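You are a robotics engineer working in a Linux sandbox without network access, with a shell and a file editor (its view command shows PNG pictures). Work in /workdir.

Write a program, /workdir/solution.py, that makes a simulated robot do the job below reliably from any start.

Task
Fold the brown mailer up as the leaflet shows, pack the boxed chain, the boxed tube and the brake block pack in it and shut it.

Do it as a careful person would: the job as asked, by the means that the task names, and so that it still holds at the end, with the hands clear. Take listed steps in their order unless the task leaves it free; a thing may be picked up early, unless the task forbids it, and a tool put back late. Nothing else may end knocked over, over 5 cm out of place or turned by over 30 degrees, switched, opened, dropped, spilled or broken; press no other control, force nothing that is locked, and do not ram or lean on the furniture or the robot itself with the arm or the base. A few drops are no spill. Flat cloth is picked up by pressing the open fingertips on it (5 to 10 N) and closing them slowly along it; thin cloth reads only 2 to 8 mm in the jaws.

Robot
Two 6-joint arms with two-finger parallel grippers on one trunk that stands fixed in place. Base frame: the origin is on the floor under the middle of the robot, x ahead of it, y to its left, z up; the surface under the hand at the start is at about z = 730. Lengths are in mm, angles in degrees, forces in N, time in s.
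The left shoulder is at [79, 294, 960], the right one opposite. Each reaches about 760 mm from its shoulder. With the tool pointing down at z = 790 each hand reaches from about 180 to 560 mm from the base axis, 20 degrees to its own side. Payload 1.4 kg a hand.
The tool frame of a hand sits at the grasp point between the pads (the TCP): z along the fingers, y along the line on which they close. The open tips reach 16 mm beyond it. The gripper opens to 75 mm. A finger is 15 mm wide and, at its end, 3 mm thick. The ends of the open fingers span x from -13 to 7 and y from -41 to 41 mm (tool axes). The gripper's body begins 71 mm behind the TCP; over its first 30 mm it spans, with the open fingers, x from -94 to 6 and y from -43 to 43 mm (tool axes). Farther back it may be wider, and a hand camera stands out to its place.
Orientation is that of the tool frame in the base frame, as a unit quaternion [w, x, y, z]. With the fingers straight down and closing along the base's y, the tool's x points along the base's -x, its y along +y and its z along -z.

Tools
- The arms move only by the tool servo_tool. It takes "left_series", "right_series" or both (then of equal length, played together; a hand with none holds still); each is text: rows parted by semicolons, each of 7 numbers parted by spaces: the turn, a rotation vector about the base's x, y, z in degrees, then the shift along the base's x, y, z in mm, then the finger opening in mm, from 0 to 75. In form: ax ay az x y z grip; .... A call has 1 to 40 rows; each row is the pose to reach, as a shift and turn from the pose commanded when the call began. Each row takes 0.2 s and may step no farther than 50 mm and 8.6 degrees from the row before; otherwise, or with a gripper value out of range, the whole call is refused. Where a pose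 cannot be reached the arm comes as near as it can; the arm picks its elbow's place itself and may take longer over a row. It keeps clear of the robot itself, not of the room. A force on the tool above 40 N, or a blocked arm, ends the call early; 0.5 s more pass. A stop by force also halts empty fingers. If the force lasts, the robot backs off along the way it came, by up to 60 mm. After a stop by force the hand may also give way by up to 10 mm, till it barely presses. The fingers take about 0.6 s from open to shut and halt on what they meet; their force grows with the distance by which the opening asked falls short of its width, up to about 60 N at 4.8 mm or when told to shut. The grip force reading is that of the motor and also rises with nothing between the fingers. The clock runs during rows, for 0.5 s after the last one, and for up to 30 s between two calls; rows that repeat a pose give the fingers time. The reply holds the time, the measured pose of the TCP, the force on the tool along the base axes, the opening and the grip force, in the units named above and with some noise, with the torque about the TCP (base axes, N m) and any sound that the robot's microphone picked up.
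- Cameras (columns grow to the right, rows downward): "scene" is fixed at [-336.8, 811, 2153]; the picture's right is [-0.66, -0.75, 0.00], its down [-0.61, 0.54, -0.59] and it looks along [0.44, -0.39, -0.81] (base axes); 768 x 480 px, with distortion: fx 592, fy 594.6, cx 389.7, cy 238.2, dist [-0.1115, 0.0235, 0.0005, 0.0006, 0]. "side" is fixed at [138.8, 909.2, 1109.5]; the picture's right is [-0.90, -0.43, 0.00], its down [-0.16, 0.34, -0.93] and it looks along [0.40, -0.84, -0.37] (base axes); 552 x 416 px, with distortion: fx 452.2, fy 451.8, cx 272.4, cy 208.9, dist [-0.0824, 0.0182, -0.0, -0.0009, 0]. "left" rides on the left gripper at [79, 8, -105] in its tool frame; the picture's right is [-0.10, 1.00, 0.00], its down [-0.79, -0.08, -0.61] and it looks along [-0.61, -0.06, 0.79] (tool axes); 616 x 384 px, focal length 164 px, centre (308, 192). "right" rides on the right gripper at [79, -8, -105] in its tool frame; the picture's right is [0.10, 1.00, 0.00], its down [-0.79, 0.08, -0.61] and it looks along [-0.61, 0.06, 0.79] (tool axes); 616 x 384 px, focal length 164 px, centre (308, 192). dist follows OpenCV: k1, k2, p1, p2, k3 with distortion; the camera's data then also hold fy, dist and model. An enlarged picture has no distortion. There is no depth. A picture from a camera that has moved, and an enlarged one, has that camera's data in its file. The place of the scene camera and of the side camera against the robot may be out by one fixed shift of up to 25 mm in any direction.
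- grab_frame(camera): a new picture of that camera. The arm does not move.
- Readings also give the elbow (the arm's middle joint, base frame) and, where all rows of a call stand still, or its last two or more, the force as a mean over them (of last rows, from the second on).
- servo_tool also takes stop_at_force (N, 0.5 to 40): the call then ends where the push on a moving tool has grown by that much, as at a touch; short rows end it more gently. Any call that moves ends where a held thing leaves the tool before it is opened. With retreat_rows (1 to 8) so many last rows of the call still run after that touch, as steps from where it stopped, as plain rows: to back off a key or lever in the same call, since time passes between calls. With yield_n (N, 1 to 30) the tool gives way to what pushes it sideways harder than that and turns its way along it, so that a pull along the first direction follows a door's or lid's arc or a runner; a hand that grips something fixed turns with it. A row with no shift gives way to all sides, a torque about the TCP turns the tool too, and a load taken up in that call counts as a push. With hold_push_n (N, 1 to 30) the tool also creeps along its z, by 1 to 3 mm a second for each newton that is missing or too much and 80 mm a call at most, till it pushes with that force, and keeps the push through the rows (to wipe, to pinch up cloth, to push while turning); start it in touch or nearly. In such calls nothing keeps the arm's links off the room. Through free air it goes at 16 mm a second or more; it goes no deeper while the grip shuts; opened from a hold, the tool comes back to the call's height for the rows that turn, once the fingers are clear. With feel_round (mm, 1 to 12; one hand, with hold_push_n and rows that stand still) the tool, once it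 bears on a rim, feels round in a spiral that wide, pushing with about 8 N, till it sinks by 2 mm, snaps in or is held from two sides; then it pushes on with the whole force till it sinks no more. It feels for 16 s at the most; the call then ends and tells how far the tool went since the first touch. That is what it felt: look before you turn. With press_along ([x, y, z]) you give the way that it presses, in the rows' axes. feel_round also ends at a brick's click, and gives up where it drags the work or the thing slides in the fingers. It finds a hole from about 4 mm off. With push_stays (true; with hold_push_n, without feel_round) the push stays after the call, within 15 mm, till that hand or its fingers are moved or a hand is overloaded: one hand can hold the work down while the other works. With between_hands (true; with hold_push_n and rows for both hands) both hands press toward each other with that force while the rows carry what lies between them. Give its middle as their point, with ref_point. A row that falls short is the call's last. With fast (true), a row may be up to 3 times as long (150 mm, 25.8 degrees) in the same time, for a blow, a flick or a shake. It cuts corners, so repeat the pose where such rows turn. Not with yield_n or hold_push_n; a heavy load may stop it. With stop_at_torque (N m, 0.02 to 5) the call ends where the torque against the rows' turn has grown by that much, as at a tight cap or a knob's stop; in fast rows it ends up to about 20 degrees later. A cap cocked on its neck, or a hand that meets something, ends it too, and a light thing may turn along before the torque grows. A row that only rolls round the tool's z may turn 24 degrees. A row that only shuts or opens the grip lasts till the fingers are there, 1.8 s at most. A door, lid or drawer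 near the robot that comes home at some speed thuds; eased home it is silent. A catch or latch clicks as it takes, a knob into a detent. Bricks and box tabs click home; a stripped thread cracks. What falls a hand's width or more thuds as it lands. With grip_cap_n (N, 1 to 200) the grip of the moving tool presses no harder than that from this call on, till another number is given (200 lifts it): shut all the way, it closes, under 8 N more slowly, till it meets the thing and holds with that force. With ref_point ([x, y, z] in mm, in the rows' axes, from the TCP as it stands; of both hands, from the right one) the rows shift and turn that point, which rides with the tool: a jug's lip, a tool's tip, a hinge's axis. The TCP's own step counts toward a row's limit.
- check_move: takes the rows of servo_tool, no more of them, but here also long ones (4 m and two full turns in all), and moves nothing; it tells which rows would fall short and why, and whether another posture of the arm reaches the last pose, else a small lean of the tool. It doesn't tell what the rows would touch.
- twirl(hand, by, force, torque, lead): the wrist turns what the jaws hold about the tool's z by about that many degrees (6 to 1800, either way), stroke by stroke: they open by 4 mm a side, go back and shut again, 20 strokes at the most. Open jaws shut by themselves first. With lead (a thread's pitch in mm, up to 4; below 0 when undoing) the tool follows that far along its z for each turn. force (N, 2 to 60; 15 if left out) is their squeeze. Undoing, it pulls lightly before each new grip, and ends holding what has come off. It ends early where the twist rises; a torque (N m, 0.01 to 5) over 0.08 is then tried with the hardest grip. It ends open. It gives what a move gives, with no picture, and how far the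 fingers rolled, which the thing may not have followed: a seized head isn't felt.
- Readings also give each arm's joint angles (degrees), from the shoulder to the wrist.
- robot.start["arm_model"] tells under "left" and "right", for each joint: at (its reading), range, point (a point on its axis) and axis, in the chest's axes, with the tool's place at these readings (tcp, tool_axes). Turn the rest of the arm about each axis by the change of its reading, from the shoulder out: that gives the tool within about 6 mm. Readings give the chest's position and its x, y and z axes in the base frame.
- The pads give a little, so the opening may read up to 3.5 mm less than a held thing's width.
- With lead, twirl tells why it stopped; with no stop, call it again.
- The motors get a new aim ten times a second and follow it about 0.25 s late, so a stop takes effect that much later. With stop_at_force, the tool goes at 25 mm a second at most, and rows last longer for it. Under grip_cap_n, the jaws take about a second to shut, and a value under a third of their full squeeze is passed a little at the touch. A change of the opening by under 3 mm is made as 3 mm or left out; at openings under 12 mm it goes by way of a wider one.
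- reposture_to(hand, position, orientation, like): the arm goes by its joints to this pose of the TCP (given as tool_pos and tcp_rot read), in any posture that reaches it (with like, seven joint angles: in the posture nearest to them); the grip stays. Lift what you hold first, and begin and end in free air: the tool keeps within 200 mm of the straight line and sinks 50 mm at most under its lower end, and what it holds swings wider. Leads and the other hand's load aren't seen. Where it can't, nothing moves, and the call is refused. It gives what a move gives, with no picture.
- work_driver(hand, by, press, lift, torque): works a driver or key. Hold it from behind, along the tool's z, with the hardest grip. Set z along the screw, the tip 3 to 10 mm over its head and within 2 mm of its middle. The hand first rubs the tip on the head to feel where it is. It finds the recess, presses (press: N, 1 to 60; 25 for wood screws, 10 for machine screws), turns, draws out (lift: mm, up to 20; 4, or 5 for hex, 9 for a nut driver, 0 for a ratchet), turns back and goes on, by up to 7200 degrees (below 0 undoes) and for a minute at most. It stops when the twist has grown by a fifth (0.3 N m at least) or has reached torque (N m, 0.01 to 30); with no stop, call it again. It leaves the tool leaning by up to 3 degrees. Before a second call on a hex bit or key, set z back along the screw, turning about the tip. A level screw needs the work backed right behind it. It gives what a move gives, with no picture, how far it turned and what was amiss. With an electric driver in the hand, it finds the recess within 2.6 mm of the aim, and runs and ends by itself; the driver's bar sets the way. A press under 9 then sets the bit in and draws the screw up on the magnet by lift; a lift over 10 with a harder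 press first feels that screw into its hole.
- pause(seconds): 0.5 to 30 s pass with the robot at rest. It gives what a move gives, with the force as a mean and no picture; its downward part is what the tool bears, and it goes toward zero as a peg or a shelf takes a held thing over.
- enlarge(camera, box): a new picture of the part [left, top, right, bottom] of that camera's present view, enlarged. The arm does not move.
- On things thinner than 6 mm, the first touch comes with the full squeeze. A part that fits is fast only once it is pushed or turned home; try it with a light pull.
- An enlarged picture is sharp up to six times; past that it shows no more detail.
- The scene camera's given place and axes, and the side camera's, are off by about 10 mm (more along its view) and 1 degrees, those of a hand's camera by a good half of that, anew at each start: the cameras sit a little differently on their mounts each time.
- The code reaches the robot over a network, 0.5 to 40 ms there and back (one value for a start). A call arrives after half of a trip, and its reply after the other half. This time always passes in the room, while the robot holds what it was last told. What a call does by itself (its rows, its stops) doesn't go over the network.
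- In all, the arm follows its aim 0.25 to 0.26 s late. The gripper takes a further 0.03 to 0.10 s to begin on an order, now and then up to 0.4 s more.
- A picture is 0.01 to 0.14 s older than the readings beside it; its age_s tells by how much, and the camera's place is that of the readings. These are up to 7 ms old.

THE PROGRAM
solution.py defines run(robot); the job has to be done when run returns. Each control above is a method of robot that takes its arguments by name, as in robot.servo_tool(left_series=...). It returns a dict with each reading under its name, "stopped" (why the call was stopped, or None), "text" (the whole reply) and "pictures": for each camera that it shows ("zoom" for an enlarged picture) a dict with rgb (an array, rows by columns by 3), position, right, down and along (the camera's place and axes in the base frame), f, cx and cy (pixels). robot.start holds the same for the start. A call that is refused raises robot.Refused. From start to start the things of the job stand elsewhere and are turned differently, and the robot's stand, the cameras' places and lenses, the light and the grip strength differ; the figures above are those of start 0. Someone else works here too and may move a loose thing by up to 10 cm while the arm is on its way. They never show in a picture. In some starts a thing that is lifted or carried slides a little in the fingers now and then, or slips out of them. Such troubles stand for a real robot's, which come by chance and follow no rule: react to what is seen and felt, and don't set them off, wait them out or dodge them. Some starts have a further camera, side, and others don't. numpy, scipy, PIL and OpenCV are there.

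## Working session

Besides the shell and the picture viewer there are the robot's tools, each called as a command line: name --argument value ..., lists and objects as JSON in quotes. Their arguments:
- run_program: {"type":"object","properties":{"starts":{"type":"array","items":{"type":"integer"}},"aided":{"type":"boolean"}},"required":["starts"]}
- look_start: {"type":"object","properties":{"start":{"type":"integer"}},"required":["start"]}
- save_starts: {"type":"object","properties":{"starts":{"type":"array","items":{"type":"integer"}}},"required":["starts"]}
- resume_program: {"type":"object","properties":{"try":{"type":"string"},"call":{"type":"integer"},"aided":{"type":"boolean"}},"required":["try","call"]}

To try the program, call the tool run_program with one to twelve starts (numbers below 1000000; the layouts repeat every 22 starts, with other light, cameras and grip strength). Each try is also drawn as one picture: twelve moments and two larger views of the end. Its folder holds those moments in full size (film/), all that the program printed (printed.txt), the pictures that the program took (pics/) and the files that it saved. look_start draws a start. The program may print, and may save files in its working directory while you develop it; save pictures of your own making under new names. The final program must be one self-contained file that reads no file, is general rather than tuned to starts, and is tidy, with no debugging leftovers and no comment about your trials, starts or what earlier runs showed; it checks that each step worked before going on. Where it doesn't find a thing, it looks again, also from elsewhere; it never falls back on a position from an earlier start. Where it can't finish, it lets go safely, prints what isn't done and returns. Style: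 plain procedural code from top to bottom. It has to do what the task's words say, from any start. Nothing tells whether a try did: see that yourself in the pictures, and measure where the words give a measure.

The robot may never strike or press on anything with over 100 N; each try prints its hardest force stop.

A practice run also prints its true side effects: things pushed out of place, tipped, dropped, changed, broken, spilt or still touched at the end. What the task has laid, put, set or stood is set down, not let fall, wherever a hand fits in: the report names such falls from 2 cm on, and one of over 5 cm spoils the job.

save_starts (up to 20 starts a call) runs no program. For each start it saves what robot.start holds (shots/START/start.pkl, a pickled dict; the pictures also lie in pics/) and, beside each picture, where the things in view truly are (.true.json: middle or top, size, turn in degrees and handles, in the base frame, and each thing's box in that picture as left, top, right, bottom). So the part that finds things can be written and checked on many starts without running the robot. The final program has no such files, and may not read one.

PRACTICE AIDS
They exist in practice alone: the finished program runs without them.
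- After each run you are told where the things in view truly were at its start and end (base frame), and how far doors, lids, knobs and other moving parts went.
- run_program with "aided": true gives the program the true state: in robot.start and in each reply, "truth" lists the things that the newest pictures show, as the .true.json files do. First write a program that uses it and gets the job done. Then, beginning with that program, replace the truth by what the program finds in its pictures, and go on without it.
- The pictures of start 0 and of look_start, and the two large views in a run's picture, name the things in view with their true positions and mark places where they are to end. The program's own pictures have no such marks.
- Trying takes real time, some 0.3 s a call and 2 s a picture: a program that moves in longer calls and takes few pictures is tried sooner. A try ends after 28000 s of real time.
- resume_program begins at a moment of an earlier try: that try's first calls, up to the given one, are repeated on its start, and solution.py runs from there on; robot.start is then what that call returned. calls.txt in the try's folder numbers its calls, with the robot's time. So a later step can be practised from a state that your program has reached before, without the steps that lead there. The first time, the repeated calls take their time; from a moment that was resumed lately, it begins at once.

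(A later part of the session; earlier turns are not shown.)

```bash
cd /workdir && ls src exp tools && wc -l src/*.py
```

```text
exp:
common.py
e10.py
e11.py
e12.py
e13.py
e14.py
e15.py
e16.py
e17.py
e18.py
e19.py
e20.py
e21.py
e22.py
e23.py
e24.py
e25.py
e26.py
e27.py

src:
a_base.py
b_arm.py
c_blank.py
d_see.py
e_crease.py
f_walls.py
z_dev.py

tools:
build.py
dry.py
f1.py
f2.py
f3.py
f4.py
g1.py
g2.py
g3.py
gap.py
geo.py
l.sh
last.sh
lay.py
lib.py
model.py
mont.py
rect.py
t1.py
t2.py
t3.py
t4.py
t5.py
t6.py
   67 src/a_base.py
  198 src/b_arm.py
  112 src/c_blank.py
  186 src/d_see.py
  160 src/e_crease.py
   36 src/f_walls.py
  111 src/z_dev.py
  870 total
```

```bash
cd /workdir && cat src/a_base.py src/b_arm.py src/c_blank.py
```

```text
import re

import numpy as np
import cv2
from scipy.ndimage import gaussian_filter1d
from scipy.optimize import least_squares
from scipy.spatial.transform import Rotation

HANDS = ("left", "right")
TABLE = 730.0
TIP = np.array([0.0, 0.0, 16.0])
UP = np.array([0.0, 0.0, 1.0])
S = {}


def vec(*a):
    return np.array(a, float)


def unit(a):
    return np.asarray(a, float) / np.linalg.norm(a)


def turn(axis, degrees):
    return Rotation.from_rotvec(unit(axis) * np.radians(degrees)).as_matrix()


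def rotvec(R):
    return np.degrees(Rotation.from_matrix(R).as_rotvec())


def from_rotvec(degrees):
    return Rotation.from_rotvec(np.radians(degrees)).as_matrix()


def frame(p, R=np.eye(3)):
    T = np.eye(4)
    T[:3, :3], T[:3, 3] = R, p
    return T


def inv(T):
    return frame(-T[:3, :3].T @ T[:3, 3], T[:3, :3].T)


def apply(T, points):
    return np.asarray(points, float) @ T[:3, :3].T + T[:3, 3]


def axes(z, x):
    """Tool axes with the fingers along z and the camera's side toward x."""
    z = unit(z)
    y = unit(np.cross(z, x))
    return np.column_stack([np.cross(y, z), y, z])


def between(A, B, s):
    R = from_rotvec(s * rotvec(B[:3, :3] @ A[:3, :3].T)) @ A[:3, :3]
    return frame(A[:3, 3] + s * (B[:3, 3] - A[:3, 3]), R)


def sin(degrees):
    return np.sin(np.radians(degrees))


def cos(degrees):
    return np.cos(np.radians(degrees))
# ---------------------------------------------------------------- the arms
# Every pose is that of the point between the fingertips. S["x"] holds all that is estimated from pictures:
# each arm's errors (6 joints, 6 of the camera's mount, 3 of its foot), the mailer's place and its folds.
PART = {"left": slice(0, 15), "right": slice(15, 30), "box": slice(30, 33), "folds": slice(33, 49),
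        "play": slice(49, 55)}
STIFFNESS = np.array([300.0, 300.0, 300.0, 12.0, 11.0, 10.0])
SQUARE = np.array([0.0, 0.0, 90.0, 90.0, 90.0, 0.0])
WRIST_LAG = np.array([0.0, 0.0, 0.0, 0.13, 0.13, 0.13])


def arm_chain(model, chest):
    keep = [0, 1, 3, 4, 5, 6]
    chain = {key: np.array(model[key], float)[keep] for key in ("at", "range", "point", "axis")}
    chain["point"] = chain["point"] + chest
    R = Rotation.from_matrix(np.array(model["tool_axes"], float).T).as_matrix()
    chain["tip"] = frame(np.array(model["tcp"]) + chest, R) @ frame(TIP)
    chain["cross"] = [np.cross(np.eye(3), unit(a)) for a in chain["axis"]]
    tip, points, directions = forward(chain, SQUARE)
    chain["knots"] = [*points[:4], vec(*points[5, :2], points[4, 2])]
    chain["wrist"] = apply(inv(tip), chain["knots"][4])
    chain["sense"] = np.sign(directions.sum(1))
    return chain


def forward(chain, q):
    """The fingertips' pose at joint angles q, with each joint's point and axis."""
    R, p = np.eye(3), np.zeros(3)
    points, directions = [], []
    for K, point, axis, a in zip(chain["cross"], chain["point"], chain["axis"], np.radians(q - chain["at"])):
        points.append(R @ point + p)
        directions.append(R @ axis)
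        R = R @ (np.eye(3) + np.sin(a) * K + (1 - np.cos(a)) * K @ K)
        p = points[-1] - R @ point
    return frame(p, R) @ chain["tip"], np.array(points), np.array(directions)


def inverse(chain, T):
    """Joint angles for a pose, or an array of poses, and how far each lies out of the arm's stretch (mm)."""
    foot, shoulder, elbow, knuckle, wrist = chain["knots"]
    upper, lower = np.linalg.norm(elbow - shoulder), np.linalg.norm(knuckle - elbow)
    x, z = T[..., :3, 0], T[..., :3, 2]
    centre = T[..., :3, 3] + T[..., :3, :3] @ chain["wrist"] - foot
    swing = np.arctan2(centre[..., 1], centre[..., 0])

    def split(v):
        """A vector's part in the arm's plane, as a complex number, and its part across."""
        flat = (v[..., 0] + 1j * v[..., 1]) * np.exp(-1j * swing)
        return flat.real + 1j * v[..., 2], flat.imag

    (z_in, z_across), (x_in, x_across) = split(z), split(x)
    way = np.exp(1j * np.angle(z_in))
    span = split(centre)[0] - complex(*(shoulder - foot)[::2]) - (knuckle - wrist)[2] * way
    length = np.clip(np.abs(span), 30, upper + lower - 0.01)
    first = np.angle(span) + np.arccos((upper ** 2 + length ** 2 - lower ** 2) / (2 * upper * length))
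    second = np.angle((span - upper * np.exp(1j * first)) / complex(*(knuckle - elbow)[::2]))
    x_in = x_in / way
    roll = np.arctan2(x_in.real * z_across - x_across * np.abs(z_in), -x_in.imag)
    turns = [swing, np.pi / 2 - first, first - np.pi / 2 - second, second - np.angle(1j * way),
             np.arcsin(z_across.clip(-1, 1)), roll]
    return SQUARE + chain["sense"] * np.degrees(np.stack(turns, -1)), np.abs(np.abs(span) - length)


def real(hand, q, x=None):
    """Where the fingertips truly are when the motors read q."""
    error = (S["x"] if x is None else x)[PART[hand]]
    return frame(error[12:]) @ forward(S[hand]["chain"], q + error[:6])[0]


def motors(hand, T):
    """Motor angles for true poses, and the degrees left to the nearest joint end (below 0: out of reach)."""
    chain, error = S[hand]["chain"], S["x"][PART[hand]]
    q, short = inverse(chain, frame(-error[12:]) @ np.asarray(T))
    q = q - error[:6]
    low, high = chain["range"].T.copy()
    low[2], high[2] = 32, 162
    return q, np.minimum(q - low, high - q).min(-1) - short


def pushing(hand, T, force, at=(0, 0, 0)):
    """The pose to aim at so that the soft joints leave the hand at T, exerting this force at a point of it."""
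    q, _ = motors(hand, T)
    tip, points, directions = forward(S[hand]["chain"], q + S["x"][PART[hand]][:6])
    torque = np.cross(directions, apply(tip, at) - points) @ force / 1000
    return real(hand, q + np.degrees(torque / STIFFNESS))


def note(reply):
    """Keep the newest readings."""
    for hand in HANDS:
        if hand + "_tool_pos" in reply:
            w, x, y, z = reply[hand + "_tcp_rot"]
            told = frame(reply[hand + "_tool_pos"], Rotation.from_quat([x, y, z, w]).as_matrix()) @ frame(TIP)
            arm = S[hand]
            arm["joints"] = inverse(arm["chain"], told)[0]
            arm["force"] = np.array(reply[hand + "_force"], float)
            arm["squeeze"] = reply[hand + "_grasp_force"]
            arm["width"] = reply[hand + "_width"]
    return reply


def pose(hand):
    return real(hand, S[hand]["joints"])


def aim(hand):
    return real(hand, S[hand]["sent"])


def begin(robot):
    arm = [2.5] * 6 + [5.0] * 3 + [0.5] * 3 + [5.0, 5.0, 3.0]
    S.clear()
    S.update(robot=robot, x=np.zeros(55), doubt=np.diag(np.r_[arm, arm, np.zeros(25)] ** 2))
    for hand in HANDS:
        S[hand] = {"chain": arm_chain(robot.start["arm_model"][hand], np.array(robot.start["chest position"]))}
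    note(robot.start)
    for hand in HANDS:
        S[hand].update(sent=S[hand]["joints"], grip=S[hand]["width"])


def play(rows, **options):
    """Send rows of (pose, opening) for one hand or both; tells why the arm stopped, if it did."""
    first, count = 0, len(next(iter(rows.values())))
    while first < count:
        series, ends = {}, {}
        for hand, poses in rows.items():
            chain, poses = S[hand]["chain"], poses[first:first + 40]
            start = forward(chain, S[hand]["sent"])[0] @ frame(-TIP)
            path, room = motors(hand, [T for T, _ in poses])
            if room.min() < 0:
                return f"the {hand} hand does not reach {poses[room.argmin()][0][:3, 3].round()} {path[room.argmin()].round()}"
            path, lines = [S[hand]["sent"], *path, path[-1]], [np.zeros(7)]
            for i, (_, grip) in enumerate(poses):
                lead = WRIST_LAG * (path[i + 2] - path[i]) / 0.4 if i + 3 < len(path) else 0
                tcp = forward(chain, path[i + 1] + lead)[0] @ frame(-TIP)
                lines.append([*rotvec(tcp[:3, :3] @ start[:3, :3].T), *(tcp[:3, 3] - start[:3, 3]), grip])
            if (np.linalg.norm(np.diff(lines, axis=0)[:, :6].reshape(-1, 2, 3), axis=2) > [8.4, 49]).any():
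                series["fast"] = True
            series[hand + "_series"] = ";".join(" ".join(f"{n:.3f}" for n in line) for line in lines[1:])
            ends[hand] = (path[-1], grip)
        reply = note(S["robot"].servo_tool(**series, **options))
        why = reply["stopped"] or next((reply[key] for key in reply if "out of reach" in key), None)
        for hand, (q, grip) in ends.items():
            S[hand].update(sent=q, grip=grip)
        if why:
            rows = {hand: rows.get(hand, [(aim(hand), S[hand]["grip"])] * count) for hand in HANDS}
            for hand in HANDS:
                S[hand]["sent"] = S[hand]["joints"]
        slipped = re.search(r"row (\d+).*left the tool", str(why))
        if why and not (slipped and not S.get("carrying")):
            return why
        first += max(int(slipped[1]) - 1, 1) if slipped else 40
    return None


def rows_through(hand, poses, speed, grip=None, rest=0):
    grip = S[hand]["grip"] if grip is None else grip
    rows, A = [], aim(hand)
    for B in poses:
        way = np.linalg.norm(B[:3, 3] - A[:3, 3]) / (0.2 * speed)
        swing = np.linalg.norm(rotvec(B[:3, :3] @ A[:3, :3].T)) / np.clip(speed / 15, 2.0, 6.0)
        n = max(1, int(np.ceil(max(way, swing) - 1e-6)))
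        rows += [(between(A, B, (i + 1) / n), grip) for i in range(n)]
        A = B
    return rows + [(A, grip)] * rest


def move(hand, poses, speed=150, grip=None, rest=0, **options):
    why = play({hand: rows_through(hand, poses, speed, grip, rest)}, **options)
    if why:
        raise RuntimeError(why)


def place(hand, poses, **options):
    """Move, and make up for what the joints' friction leaves of the way."""
    move(hand, poses, rest=3, **options)
    move(hand, [poses[-1] @ inv(pose(hand)) @ aim(hand)], rest=1)


def travel(hand, T, height=170, grip=None):
    """Go to a pose by the joints, passing at this height above the table."""
    def above(A):
        q = motors(hand, A)[0]
        while real(hand, q)[2, 3] < TABLE + height:
            q = q - [0, 1, 0, 0, 0, 0]
        return q
    ends = []
    for A in (aim(hand), T):
        lifts = [frame(z * UP) @ A for z in np.linspace(0, max(TABLE + height - A[2, 3], 0), 8)]
        q, room = motors(hand, lifts)
        keep = max(1, np.argmin(np.r_[room > 1, False]))
        ends.append([*q[:keep], above(lifts[keep - 1])])
    knots = np.array(ends[0] + ends[1][::-1])
    way = np.r_[0, np.cumsum(np.abs(np.diff(knots, axis=0) / [5, 5, 7, 9, 10, 14]).max(1))]
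    steps = np.linspace(0, way[-1], int(way[-1]) + 3)[1:]
    path = np.column_stack([np.interp(steps, way, column) for column in knots.T])
    why = play({hand: [(real(hand, q), S[hand]["grip"] if grip is None else grip) for q in path]})
    if why:
        raise RuntimeError(why)
# ---------------------------------------------------------------- the mailer's shape
# Flat coordinates: u along its length, v toward the lid, and the card's middle at height 0.
HALF_CARD = 1.5


def cut_pattern():
    """Each panel's parent, a point on its crease, the way it leads from there, and its outline."""
    def both(half):
        return half + [(-u, v) for u, v in half[::-1]]
    panels = {
        "base": (None, (0, 0), (0, 1), both([(98.3, -59), (98.3, 59)])),
        "front wall": ("base", (0, -59), (0, -1), both([(95, -59), (95, -120.5)])),
        "back wall": ("base", (0, 59), (0, 1), both([(95, 59), (95, 120)])),
        "lid": ("back wall", (0, 120), (0, 1), both([(87.4, 120), (87.4, 234.3)])),
        "tuck flap": ("lid", (0, 234.3), (0, 1), both([(82.3, 234.3), (82.3, 268), (75.5, 282), (62, 288.5)]))}
    ear = [(95, 62), (146.5, 62), (150, 65.5), (150, 102), (126, 116), (95, 118)]
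    wing = [(87.4, 122.5), (97, 124), (108, 131), (120, 143.5), (139, 172), (139, 210), (87.4, 227)]
    for side, s in (("left", -1), ("right", 1)):
        for name, parent, crease, outline in (
                ("front ear", "front wall", 95, [(u, -v) for u, v in ear]),
                ("back ear", "back wall", 95, ear),
                ("outer wall", "base", 98.3, [(98.3, -60), (159.3, -60.5), (159.3, 60.5), (98.3, 60)]),
                ("wall top", side + " outer wall", 159.3, [(159.3, -56), (166, -56), (166, 56), (159.3, 56)]),
                ("inner wall", side + " wall top", 166, [(166, -56), (225.3, -53.5), (225.3, 53.5), (166, 56)]),
                ("lid wing", "lid", 87.4, wing)):
            panels[f"{side} {name}"] = (parent, (s * crease, 0), (s, 0), [(s * u, v) for u, v in outline])
    return {name: (parent, vec(*point, 0), vec(*way, 0), np.array(outline, float))
            for name, (parent, point, way, outline) in panels.items()}


PANELS = cut_pattern()
FOLDS = list(PANELS)[1:]
EDGE, CREASE, SLOT = range(3)


def blank_lines():
    """Short pieces of every cut edge, crease and slot: panel, kind, both ends and the way out of the panel."""
    lines = []

    def add(panel, kind, a, b, out, heights=(HALF_CARD, -HALF_CARD)):
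        count = max(1, round(np.linalg.norm(b - a) / 28))
        for i in range(count):
            for z in heights:
                ends = [vec(*(a + (b - a) * (i + s) / count), z) for s in (0.08, 0.92)]
                lines.append((panel, kind, ends, vec(*out[:2], 0)))

    for i, (name, (parent, point, way, outline)) in enumerate(PANELS.items()):
        for a, b in zip(outline, np.roll(outline, -1, 0)):
            creases = [other for other, (above, p, w, _) in PANELS.items() if above and name in (other, above)
                       and abs((a - p[:2]) @ w[:2]) + abs((b - p[:2]) @ w[:2]) < 0.1]
            out = unit([b[1] - a[1], a[0] - b[0]])
            if name in creases:
                add(i, CREASE, a, b, way)
            elif not creases and np.linalg.norm(b - a) > 14:
                add(i, EDGE, a, b, out * np.sign(out @ (a - outline.mean(0))))
    for u in (-92, 92):
        for v in (-31, 31):
            add(0, SLOT, vec(u, v - 11), vec(u, v + 11), vec(1, 0), [HALF_CARD])
            for end in (-12.5, 12.5):
                add(0, EDGE, vec(u - 1.5, v + end), vec(u + 1.5, v + end), vec(0, -np.sign(end)), [HALF_CARD])
    return [np.array(column) for column in zip(*lines)]


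LINE_PANEL, LINE_KIND, LINE_ENDS, LINE_OUT = blank_lines()


def box_frame(x=None):
    """The middle of the mailer's base, on the table."""
    px, py, yaw = (S["x"] if x is None else x)[PART["box"]]
    return frame([px, py, TABLE], turn(UP, yaw))


def fold(name):
    return S["x"][PART["folds"]][FOLDS.index(name)]


def hinge(name, degrees):
    _, point, way, _ = PANELS[name]
    return frame(point, turn(np.cross(way, UP), degrees)) @ frame(-point)


def panel_frames(x=None):
    """For each panel, the transform that takes its flat coordinates to where it is."""
    x = S["x"] if x is None else x
    frames = {"base": box_frame(x) @ frame(HALF_CARD * UP)}
    for name, degrees in zip(FOLDS, x[PART["folds"]]):
        frames[name] = frames[PANELS[name][0]] @ hinge(name, degrees)
    return frames


def expect(what, value, spread):
    """Start the estimate of a fold, or of the mailer's place, afresh; with no value, from where it was."""
    where = np.arange(55)[PART[what]] if what in PART else [PART["folds"].start + FOLDS.index(what)]
    if value is not None:
        S["x"][where] = value
    S["doubt"][where, :] = 0
    S["doubt"][:, where] = 0
    S["doubt"][where, where] = np.square(spread)


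def hidden(points, eye, frames):
    """Which of the points lie behind a panel, seen from the eye."""
    behind = np.zeros(len(points), bool)
    for name, F in frames.items():
        outline, local, source = PANELS[name][3], apply(inv(F), points), apply(inv(F), eye)
        crosses = local[:, 2] * source[2] < 0
        share = local[:, 2:] / np.where(crosses, local[:, 2] - source[2], 1)[:, None]
        hit = (local + share * (source - local))[:, None, :2] - outline
        side = np.roll(outline, -1, 0) - outline
        area = side[:, 0] * hit[..., 1] - side[:, 1] * hit[..., 0]
        behind |= crosses & ((area > 0).all(1) | (area < 0).all(1))
    return behind
```

```bash
cd /workdir && cat src/d_see.py src/e_crease.py src/f_walls.py
```

```text
# ---------------------------------------------------------------- seeing with the hands' cameras
WIDE = [98, 0, 518, 262]
APEX = vec(6.0, 2.0, 0.0)


def told_camera(picture):
    R = np.column_stack([picture["right"], picture["down"], picture["along"]])
    return frame(picture["position"], Rotation.from_matrix(R).as_matrix())


def photo(hand, box=WIDE):
    picture = dict(S["robot"].enlarge(camera=hand, box=box)["pictures"]["zoom"])
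    q = S[hand]["joints"]
    picture.update(hand=hand, joints=q, width=S[hand]["width"],
                   mount=inv(forward(S[hand]["chain"], q)[0]) @ told_camera(picture))
    return picture


def mount(picture, x):
    error = x[PART[picture["hand"]]]
    return frame(error[6:9]) @ picture["mount"] @ frame(0, from_rotvec(error[9:12]))


def camera(picture, x=None):
    x = S["x"] if x is None else x
    slack = x[PART["play"]]
    return real(picture["hand"], picture["joints"], x) @ frame(slack[:3], from_rotvec(slack[3:])) @ mount(picture, x)


def project(picture, C, points):
    local = apply(inv(C), points)
    ray = local[..., :2] / np.maximum(local[..., 2:], 1.0)
    k = picture.get("dist", [0, 0])
    r2 = np.minimum((ray ** 2).sum(-1, keepdims=True), 1.5)
    focal = vec(picture["f"], picture.get("fy", picture["f"]))
    return ray * (1 + k[0] * r2 + k[1] * r2 ** 2) * focal + [picture["cx"] - 0.5, picture["cy"] - 0.5]


def sample(image, pixels):
    grid = pixels.astype(np.float32).reshape(-1, pixels.shape[-2], 2)
    values = cv2.remap(image, grid[..., 0], grid[..., 1], cv2.INTER_LINEAR, borderValue=[np.nan] * 4)
    return values.reshape(pixels.shape[:-1] + image.shape[2:])


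def root(doubt):
    """Columns that span the doubt, each one standard deviation long."""
    size, ways = np.linalg.eigh(doubt)
    return ways[:, size > 1e-6] * np.sqrt(size[size > 1e-6])


def see_fingertips(hand):
    """Learn how the camera sits on its mount from where the open fingers' ends show."""
    picture = photo(hand, [231, 125, 385, 221])
    red, _, blue = cv2.split(cv2.GaussianBlur(picture["rgb"].astype(np.float32), (0, 0), 0.8))
    grey = cv2.blur(red - blue, (3, 3)) < 0.62 * np.median((red - blue)[:200])
    dark = (grey & (red < (np.percentile(red[-60:], 10) + np.median(red[:200])) / 2)).astype(np.uint8)
    labels = cv2.connectedComponents(cv2.morphologyEx(dark, cv2.MORPH_OPEN, np.ones((7, 7))))[1]
    tips = np.array([(APEX + [0, picture["width"] / 2, 0]) * [1, s, 1] for s in (-1, 1)])
    expected = project(picture, mount(picture, S["x"]), tips)
    across = unit(expected[1] - expected[0])
    seen = []
    for corner in (labels[-50:, :110], labels[-50:, -110:]):
        if not corner.any():
            return False
        pixels = np.argwhere(labels == np.bincount(corner[corner > 0]).argmax())[:, ::-1]
        height = pixels @ [across[1], -across[0]]
        end = pixels[height > height.max() - 5].mean(0)
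        seen.append(end + 2.5 * vec(across[1], -across[0]))
    L = root(S["doubt"])
    fit = least_squares(lambda z: np.r_[(project(picture, mount(picture, S["x"] + L @ z), tips) - seen).ravel(), z],
                        np.zeros(L.shape[1]))
    if fit.cost > 12:
        return False
    S.update(x=S["x"] + L @ fit.x, doubt=L @ np.linalg.inv(fit.jac.T @ fit.jac) @ L.T)
    return True


def card_image(picture):
    """Brightness and redness, as logarithms; blank where a wide patch is neither card nor wood."""
    logs = np.log(picture["rgb"].astype(np.float32) + 4)
    r, g, b = np.moveaxis(cv2.blur(logs, (3, 3)), 2, 0)
    brown = (r - b > 0.2) & (r - b < 1.15) & (r - g > 0.02) & (r - g < 0.55)
    brown &= g > np.median(g[brown]) - 0.95 if brown.any() else False
    other = cv2.morphologyEx((~brown).astype(np.uint8), cv2.MORPH_OPEN, np.ones((9, 9)))
    image = np.dstack([logs[..., 1], 3 * (r - g)])
    image[cv2.dilate(other, np.ones((7, 7))) > 0] = np.nan
    return image


def finger_shadow(picture, x):
    """Where the hand's own fingers stand in its picture."""
    covered = np.zeros(picture["rgb"].shape[:2], np.uint8)
    for s in (-1, 1):
        corners = [(px, s * (picture["width"] / 2 + py), pz) for pz, back, thick in ((2, -8, 5), (-45, -47, 17))
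                   for px in (7, back) for py in (-1.5, thick)]
        pixels = project(picture, mount(picture, x), np.array(corners))
        cv2.fillConvexPoly(covered, cv2.convexHull(pixels.round().astype(np.int32)), 1)
    return covered > 0


def line_points(x, flat):
    F = np.array(list(panel_frames(x).values()))[LINE_PANEL]
    return np.einsum("nij,n...j->n...i", F[:, :3, :3], flat) + F[:, None, :3, 3]


def line_peaks(picture, image, x, reach):
    """For each line in view, the likeliest places across it (pixels from where x has it) and how clear they are."""
    C, middle = camera(picture, x), LINE_ENDS.mean(1, keepdims=True)
    points = line_points(x, np.concatenate([LINE_ENDS, middle, middle + LINE_OUT[:, None]], 1))
    pixels = project(picture, C, points)
    along = pixels[:, 1] - pixels[:, 0]
    length = np.linalg.norm(along, axis=1)
    normal = along[:, ::-1] * [1, -1] / np.maximum(length, 1e-6)[:, None]
    depth = apply(inv(C), points[:, 2])[:, 2]
    bent = np.abs(np.r_[0, x[PART["folds"]]])[LINE_PANEL] > 25
    band = (LINE_KIND == SLOT) | (LINE_KIND == CREASE) & ~bent
    scale = np.where(band, np.abs(((pixels[:, 3] - pixels[:, 2]) * normal).sum(1)), picture["f"] / np.maximum(depth, 1))
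    covered = hidden(points[:, :2].reshape(-1, 3), C[:3, 3], panel_frames(x)).reshape(-1, 2).any(1)
    double = band & (np.abs(middle[:, 0, 0]) > 150)
    use = np.flatnonzero(~covered & ~double & (depth > 40) & (scale > 0.3) & (length > 2)
                         & ~np.isnan(sample(image, pixels[:, :3])).any((1, 2)))
    if len(use) < 8:
        return None
    band, scale = band[use], scale[use]
    step = np.where(band, 0.6 * scale, 0.6)
    offsets = step[:, None] * np.arange(-reach - 10, reach + 11)
    grid = (pixels[use, 0, None, None] + np.linspace(0, 1, 16)[:, None, None] * along[use, None, None]
            + offsets[:, None, :, None] * normal[use, None, None])
    profile = sample(image, grid).mean(1)
    ridge = gaussian_filter1d(profile[..., 0] - np.nanmean(profile[..., 0], 1, keepdims=True), 3.5, 1, order=2, truncate=3.5)
    edge = np.linalg.norm(gaussian_filter1d(profile, 1.3, 1, order=1, truncate=3), axis=-1)
    response = np.nan_to_num(np.where(band[:, None], ridge / 0.0012, edge / 0.012))
    response[LINE_KIND[use] == SLOT] /= 4
    before, here, after = response[:, :-2], response[:, 1:-1], response[:, 2:]
    peaks = np.where((here > before) & (here >= after) & (here > 0) & (before * after != 0), here, 0)
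    places = offsets[:, 1:-1] + step[:, None] * 0.5 * (before - after) / np.minimum(before - 2 * here + after, -1e-6)
    best = np.argsort(-peaks, 1)[:, :6]
    clear = np.take_along_axis(peaks, best, 1) ** 3
    noise = np.hypot(0.4, scale * np.where((LINE_KIND[use] == CREASE) & ~band, 1.3, 0.45))
    return use, normal[use], np.take_along_axis(places, best, 1).clip(-999, 999), clear / (1 + clear), noise


def best_match(A, z0, places, clear, noise, tries, blur):
    """The parameters that put the most lines on peaks; lines move by A per unit of the parameters."""
    z = z0 + np.random.default_rng(0).normal(size=(tries, len(z0))) * np.linspace(0, 1.3, tries)[:, None]
    sway = np.linalg.norm(A, axis=1)
    for share in [*np.geomspace(blur, 0.02, 12), 0, 0, 0]:
        spread = np.hypot(noise, share * sway)
        miss = places - ((z - z0) @ A.T)[..., None]
        like = clear * np.exp(-0.5 * (miss / spread[:, None]) ** 2)
        total = like.sum(-1) + 1e-12
        weight = total / (total + 0.1) / spread ** 2
        goal = (like * places).sum(-1) / total + A @ z0
        normal = A.T * weight[:, None] @ A + np.eye(len(z0))
        z = np.linalg.solve(normal, ((weight * goal) @ A)[..., None])[..., 0]
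    best = np.argmax(np.log(total + 0.1).sum(1) - 0.5 * (z ** 2).sum(1))
    return z[best], normal[best], total[best] / (total[best] + 0.1)


def fit_mailer(picture):
    """Bring the estimates into line with a picture; tells how well each line in view matched (None: no fit)."""
    expect("play", 0, [0.8, 0.8, 0.6, 0.25, 0.25, 0.2])
    image = card_image(picture)
    image[finger_shadow(picture, S["x"])] = np.nan
    L = root(S["doubt"])
    z = np.zeros(L.shape[1])

    def middles(x):
        return project(picture, camera(picture, x), line_points(x, LINE_ENDS.mean(1, keepdims=True))[:, 0])

    for reach, tries, blur in ((55, 120, 0.4), (20, 1, 0.1), (8, 1, 0.03)):
        x = S["x"] + L @ z
        found = line_peaks(picture, image, x, reach)
        if found is None:
            return None
        use, normal, places, clear, noise = found
        now = middles(x)
        A = np.array([((middles(x + 0.01 * column) - now)[use] * normal).sum(1) / 0.01 for column in L.T]).T
        z, sure, matched = best_match(A, z, places, clear, noise, tries, blur)
    match = np.full(len(LINE_KIND), np.nan)
    match[use] = matched
    S["tried"] = (S["x"] + L @ z, match)
    if matched.sum() < 12 or matched.mean() < 0.4:
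        return None
    S.update(x=S["x"] + L @ z, doubt=L @ np.linalg.inv(sure) @ L.T)
    return match
# ---------------------------------------------------------------- creasing flaps with one hand
def crease_frame(name, s):
    """On a crease, s from the blank's middle line: y leads out along the flat flap, z out of its parent."""
    parent, point, way, _ = PANELS[name]
    return panel_frames()[parent] @ frame(point + s * np.abs(way[[1, 0, 2]]), np.column_stack([np.cross(way, UP), way, UP]))


def flap_length(name):
    _, point, way, outline = PANELS[name]
    return ((outline - point[:2]) @ way[:2]).max()


def across(C, flip, y, z, lean, shift=0.0):
    """Jaws across a crease, leaning outward; their middle lies shift outward of the point y, z."""
    return C @ frame([0, y, z], turn([1, 0, 0], -lean)) @ frame([0, shift, 0], axes(-UP, [flip, 0, 0]))


def press_inner(hand, T, flip, width, force):
    return pushing(hand, T, -force * UP, [0, flip * width / 2, 0])


def pinch(hand, name, s, flip, roll, force, hold):
    C, angle, length = crease_frame(name, s), fold(name), flap_length(name)
    edge = length * cos(angle) + HALF_CARD * sin(angle)
    T = across(C, flip, -min(71.5 - edge, 18), 1.0, 3.5, 37.5)
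    travel(hand, frame((25 + length * sin(angle)) * UP) @ T, 100, 75)
    place(hand, [frame(4 * UP) @ T])
    move(hand, [T, frame(-1.5 * UP) @ T] + [press_inner(hand, T, flip, 75, k * force) for k in (0.4, 1)], speed=90, rest=1)
    move(hand, [], rest=1, grip=0, grip_cap_n=10); st('shut',hand)
    width = S[hand]["width"]
    gap = width - edge
    if gap > 2:
        rows = []
        for k in np.linspace(0, 1, int(roll / 6) + 1)[1:]:
            less = max(gap - 3, 0) * k
            T = across(C, flip, -gap + (gap - 4) * k, 1.0, 3.5 - roll * k, (width - less) / 2)
            rows.append((press_inner(hand, T, flip, width - less, force), width - 3.2 - 3.1 * int(less / 3.1 + 0.3)))
        must(play({hand: rows}, grip_cap_n=200)); st('rolled',hand)
        wait(hold); st('held',hand)
    T = pose(hand)
    move(hand, [frame(4 * UP) @ T @ frame([0, -flip * 4, 0]), frame(30 * UP) @ T @ frame([0, -flip * 6, 0])], grip=75,
         grip_cap_n=200)


def grab(hand, name, s, flip, lean):
    """Get the outer finger under a raised flap and take it by its faces; tells how far from the crease."""
    C, angle, length = crease_frame(name, s), fold(name), flap_length(name)
    edge = length * vec(cos(angle), sin(angle)) + 2.5 * vec(sin(angle), -cos(angle))
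    up = vec(sin(lean), cos(lean))
    depth = min(22, (apply(C, [0, *edge])[2] - TABLE - 3) / cos(lean))
    under = edge - depth * up
    travel(hand, across(C, flip, *(under + [8, 0] + 45 * up), lean, -18), 100, 36)
    place(hand, [across(C, flip, *(under + [k, 0]), lean, -18) for k in (8, 0)], speed=100)
    held = across(C, flip, *((length - depth) * up), lean)
    rows = [(between(across(C, flip, *under, lean, -w / 2), held, k), w) for w, k in ((28, 0), (20, 0), (14, 0.2), (9, 0.6))]
    must(play({hand: rows + [(held, 9)] * 2})); move(hand, [], grip=0, rest=1); st('grab',hand)
    return length - depth


def overfold(hand, name, s, flip, angle, hold, lean=22):
    C, inside = crease_frame(name, s), flap_length(name) - 7
    def T(k, width):
        return across(C, flip, -inside, 1.0, -3 - (lean - 3) * k, width / 2)
    def pressed(k, width):
        return press_inner(hand, T(k, width), flip, width, 15), width
    out = frame(12 * C[:3, 1])
    travel(hand, frame(70 * UP) @ out @ T(0, 75), 100, 75)
    place(hand, [frame(8 * UP) @ out @ T(0, 75), frame(4 * UP) @ T(0, 75)], speed=100); st('placed',hand)
    must(play({hand: [(T(0, 75), 75), (frame(-1.5 * UP) @ T(0, 75), 75), (frame(-3 * UP) @ T(0, 75), 75), pressed(0, 75)]})); st('pressed',hand)
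    last = (inside * sin(angle) + HALF_CARD * (1 + cos(angle))) / sin(angle - lean)
    must(play({hand: [pressed(k, 75) for k in np.linspace(0, 1, 9)]})); st('leaned',hand)
    rows = [pressed(1, w) for w in np.linspace(75, last, 12)]
    must(play({hand: rows + rows[-1:]})); st('over',hand); snap('over',apply(C,[0,-20,25]),70)
    wait(hold)
    must(play({hand: rows[::-2] + rows[:1] + [(frame(z * UP + y * C[:3, 1]) @ T(k, 75), 75) for y, z, k in ((0, 0, 1), (0, 4, 1), (5, 12, 0.8), (10, 35, 0.6), (10, 70, 0.4))]})); st('free',hand)


def faces(C, flip, angle, reach, tilt=0.0):
    """Holding a flap by its faces, at this reach from its crease."""
    return across(C, flip, reach * cos(angle), reach * sin(angle), 90 - angle) @ frame(0, turn([0, 1, 0], tilt))


def take(hand, T, opening=30, back=45):
    travel(hand, T @ frame([0, 0, -back]), 110, opening)
    place(hand, [T])
    move(hand, [], grip=0, rest=1); st('take',hand)
    return S[hand]["width"] > 1


def release(hand, opening=30, back=45):
    move(hand, [pose(hand)], rest=1)
    move(hand, [], grip=opening, rest=1)
    move(hand, [aim(hand) @ frame([0, 0, -back])])


def bend(hand, name, s, flip, lean, top, hold):
    C, reach = crease_frame(name, s), grab(hand, name, s, flip, lean)
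    move(hand, [faces(C, flip, a, reach) for a in np.linspace(90 - lean, top, 10)], rest=1); st('bent',hand)
    wait(hold)
    move(hand, [faces(C, flip, a, reach) for a in np.linspace(top, 0.6 * top + 3, 6)], rest=1)
    release(hand)
    expect(name, 0.58 * top, 8)


def ear_grip(name, angle, flip, reach=38, tilt=0):
    """Holding an ear of a raised wall from its top edge."""
    C = crease_frame(name, 100 * np.sign(PANELS[name][3][0, 1]))
    return C @ frame(0, turn([1, 0, 0], angle)) @ frame([0, reach, 0], axes([-np.sign(C[2, 0]), 0, 0], [0, flip, 0]))


def roomiest(hand, choices, poses):
    rooms = [motors(hand, poses(choice))[1].min() for choice in choices]
    log('room', round(max(rooms)), choices[np.argmax(rooms)])
    return choices[np.argmax(rooms)]


def turn_ear(hand, name, top, hold):
    angles = np.linspace(fold(name), top, 14)
    flip = roomiest(hand, (1, -1), lambda f: [ear_grip(name, a, f) for a in angles])
    take(hand, ear_grip(name, angles[0], flip))
    move(hand, [ear_grip(name, a, flip) for a in angles], rest=1); st('ear',hand)
    wait(hold)
    move(hand, [ear_grip(name, a, flip) for a in np.linspace(top, 0.6 * top + 3, 6)], rest=1)
    release(hand)
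    expect(name, 0.6 * top, 8)


def carry(hand, goal):
    here, there = box_frame(), frame([*goal[:2], TABLE], turn(UP, goal[2]))
    middle = frame([0, 60, 0])
    shifts = [between(here @ middle, there @ middle, k) @ inv(here @ middle) for k in np.linspace(0, 1, 9)]
    def poses(choice):
        s, flip, tilt = choice
        return [shift @ faces(crease_frame("front wall", s), flip, fold("front wall"), 38, tilt) for shift in shifts]
    path = poses(roomiest(hand, [(s, f, t) for s in (-45, 45) for f in (1, -1) for t in (0, -20, 20)], poses))
    take(hand, path[0])
    move(hand, [frame(5 * UP) @ T for T in path], speed=100)
    place(hand, path[-1:])
    release(hand)
    expect("box", goal, [8, 8, 3])


def tip_over(hand, side, angle, hold):
    """Tip the blank by its front wall, so that the table bends the flaps on that side."""
    s, B = (-1 if side == "left" else 1), box_frame()
    angles = np.linspace(0, angle, 12)
    pivot = B @ frame([s * 98.3, 0, HALF_CARD])
    def poses(choice):
        u, flip, tilt = choice
        C = crease_frame("front wall", -s * u)
        return [faces(C, flip, fold("front wall"), 36, tilt * s * flip)] + [
            pivot @ frame(0, turn([0, s, 0], a)) @ inv(pivot) @ faces(C, flip, 90, 36, tilt * s * flip) for a in angles]
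    path = poses(roomiest(hand, [(0, f, -20) for f in (1, -1)], poses))
    take(hand, path[0])
    move(hand, path, rest=1); st('tipped',hand); snap('tip',apply(B,[0,50,60]),220)
    wait(hold)
    move(hand, path[::-1], rest=1)
    release(hand)
    expect(side + " outer wall", 0.5 * angle, 8)
    expect(side + " lid wing", 0.3 * angle, 10)
# ---------------------------------------------------------------- putting the walls together
def beside(s, u, v, z, tilt, lean=0.0, shift=0.0):
    """Jaws across the wall on side s, tilted to the front and leaning outward; their middle lies shift outward of u."""
    R = turn([0, s, 0], lean) @ turn([1, 0, 0], tilt) @ axes(-UP, [0, -1, 0])
    return box_frame() @ frame([s * u, v, z], R) @ frame([0, -s * shift, 0])


def side_point(outer, top, reach):
    """Where the inner wall's outer face is, at this reach from its crease: distance from the middle and height."""
    way = outer + top
    return (vec(98.3, HALF_CARD) + 61 * vec(cos(outer), sin(outer)) + 6.7 * vec(cos(way - top / 2), sin(way - top / 2))
            + reach * vec(cos(way), sin(way)) + HALF_CARD * vec(sin(way), -cos(way)))


def roll_rows(s, outer, top, v, tilt, reach=37):
    """One finger wraps the side flap over the ears, while the other comes down outside it."""
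    rows = []
    for a, top in zip(np.r_[np.linspace(outer, 90, 10), [90] * 22], np.r_[np.linspace(top, 35, 10), np.linspace(42, 172, 22)]):
        u, z = side_point(a, top, reach)
        if a + top < 103:
            u, z = side_point(a, top, 59) - (59 - reach) * vec(cos(103), sin(103))
        u += np.interp(a + top, [150, 190], [3, 0])
        width = np.clip(100 + np.interp(top, [110, 140, 172], [25, 6, 1]) - u, 0, 60)
        rows.append((beside(s, u, v, z, tilt, 0, width / 2), width))
    return rows


def by_back_ear(s, wall, height, reach, tilt):
    """Holding a back ear by its faces, with the back wall at this angle."""
    return beside(s, 95, 59 + height * cos(wall) - reach * sin(wall), HALF_CARD + height * sin(wall) + reach * cos(wall),
                  tilt + wall)


def by_front_ear(s, wall, height, reach, tilt):
    return beside(s, 95, -59 - height * cos(wall) + reach * sin(wall), HALF_CARD + height * sin(wall) + reach * cos(wall),
                  tilt + 90 - wall)
```

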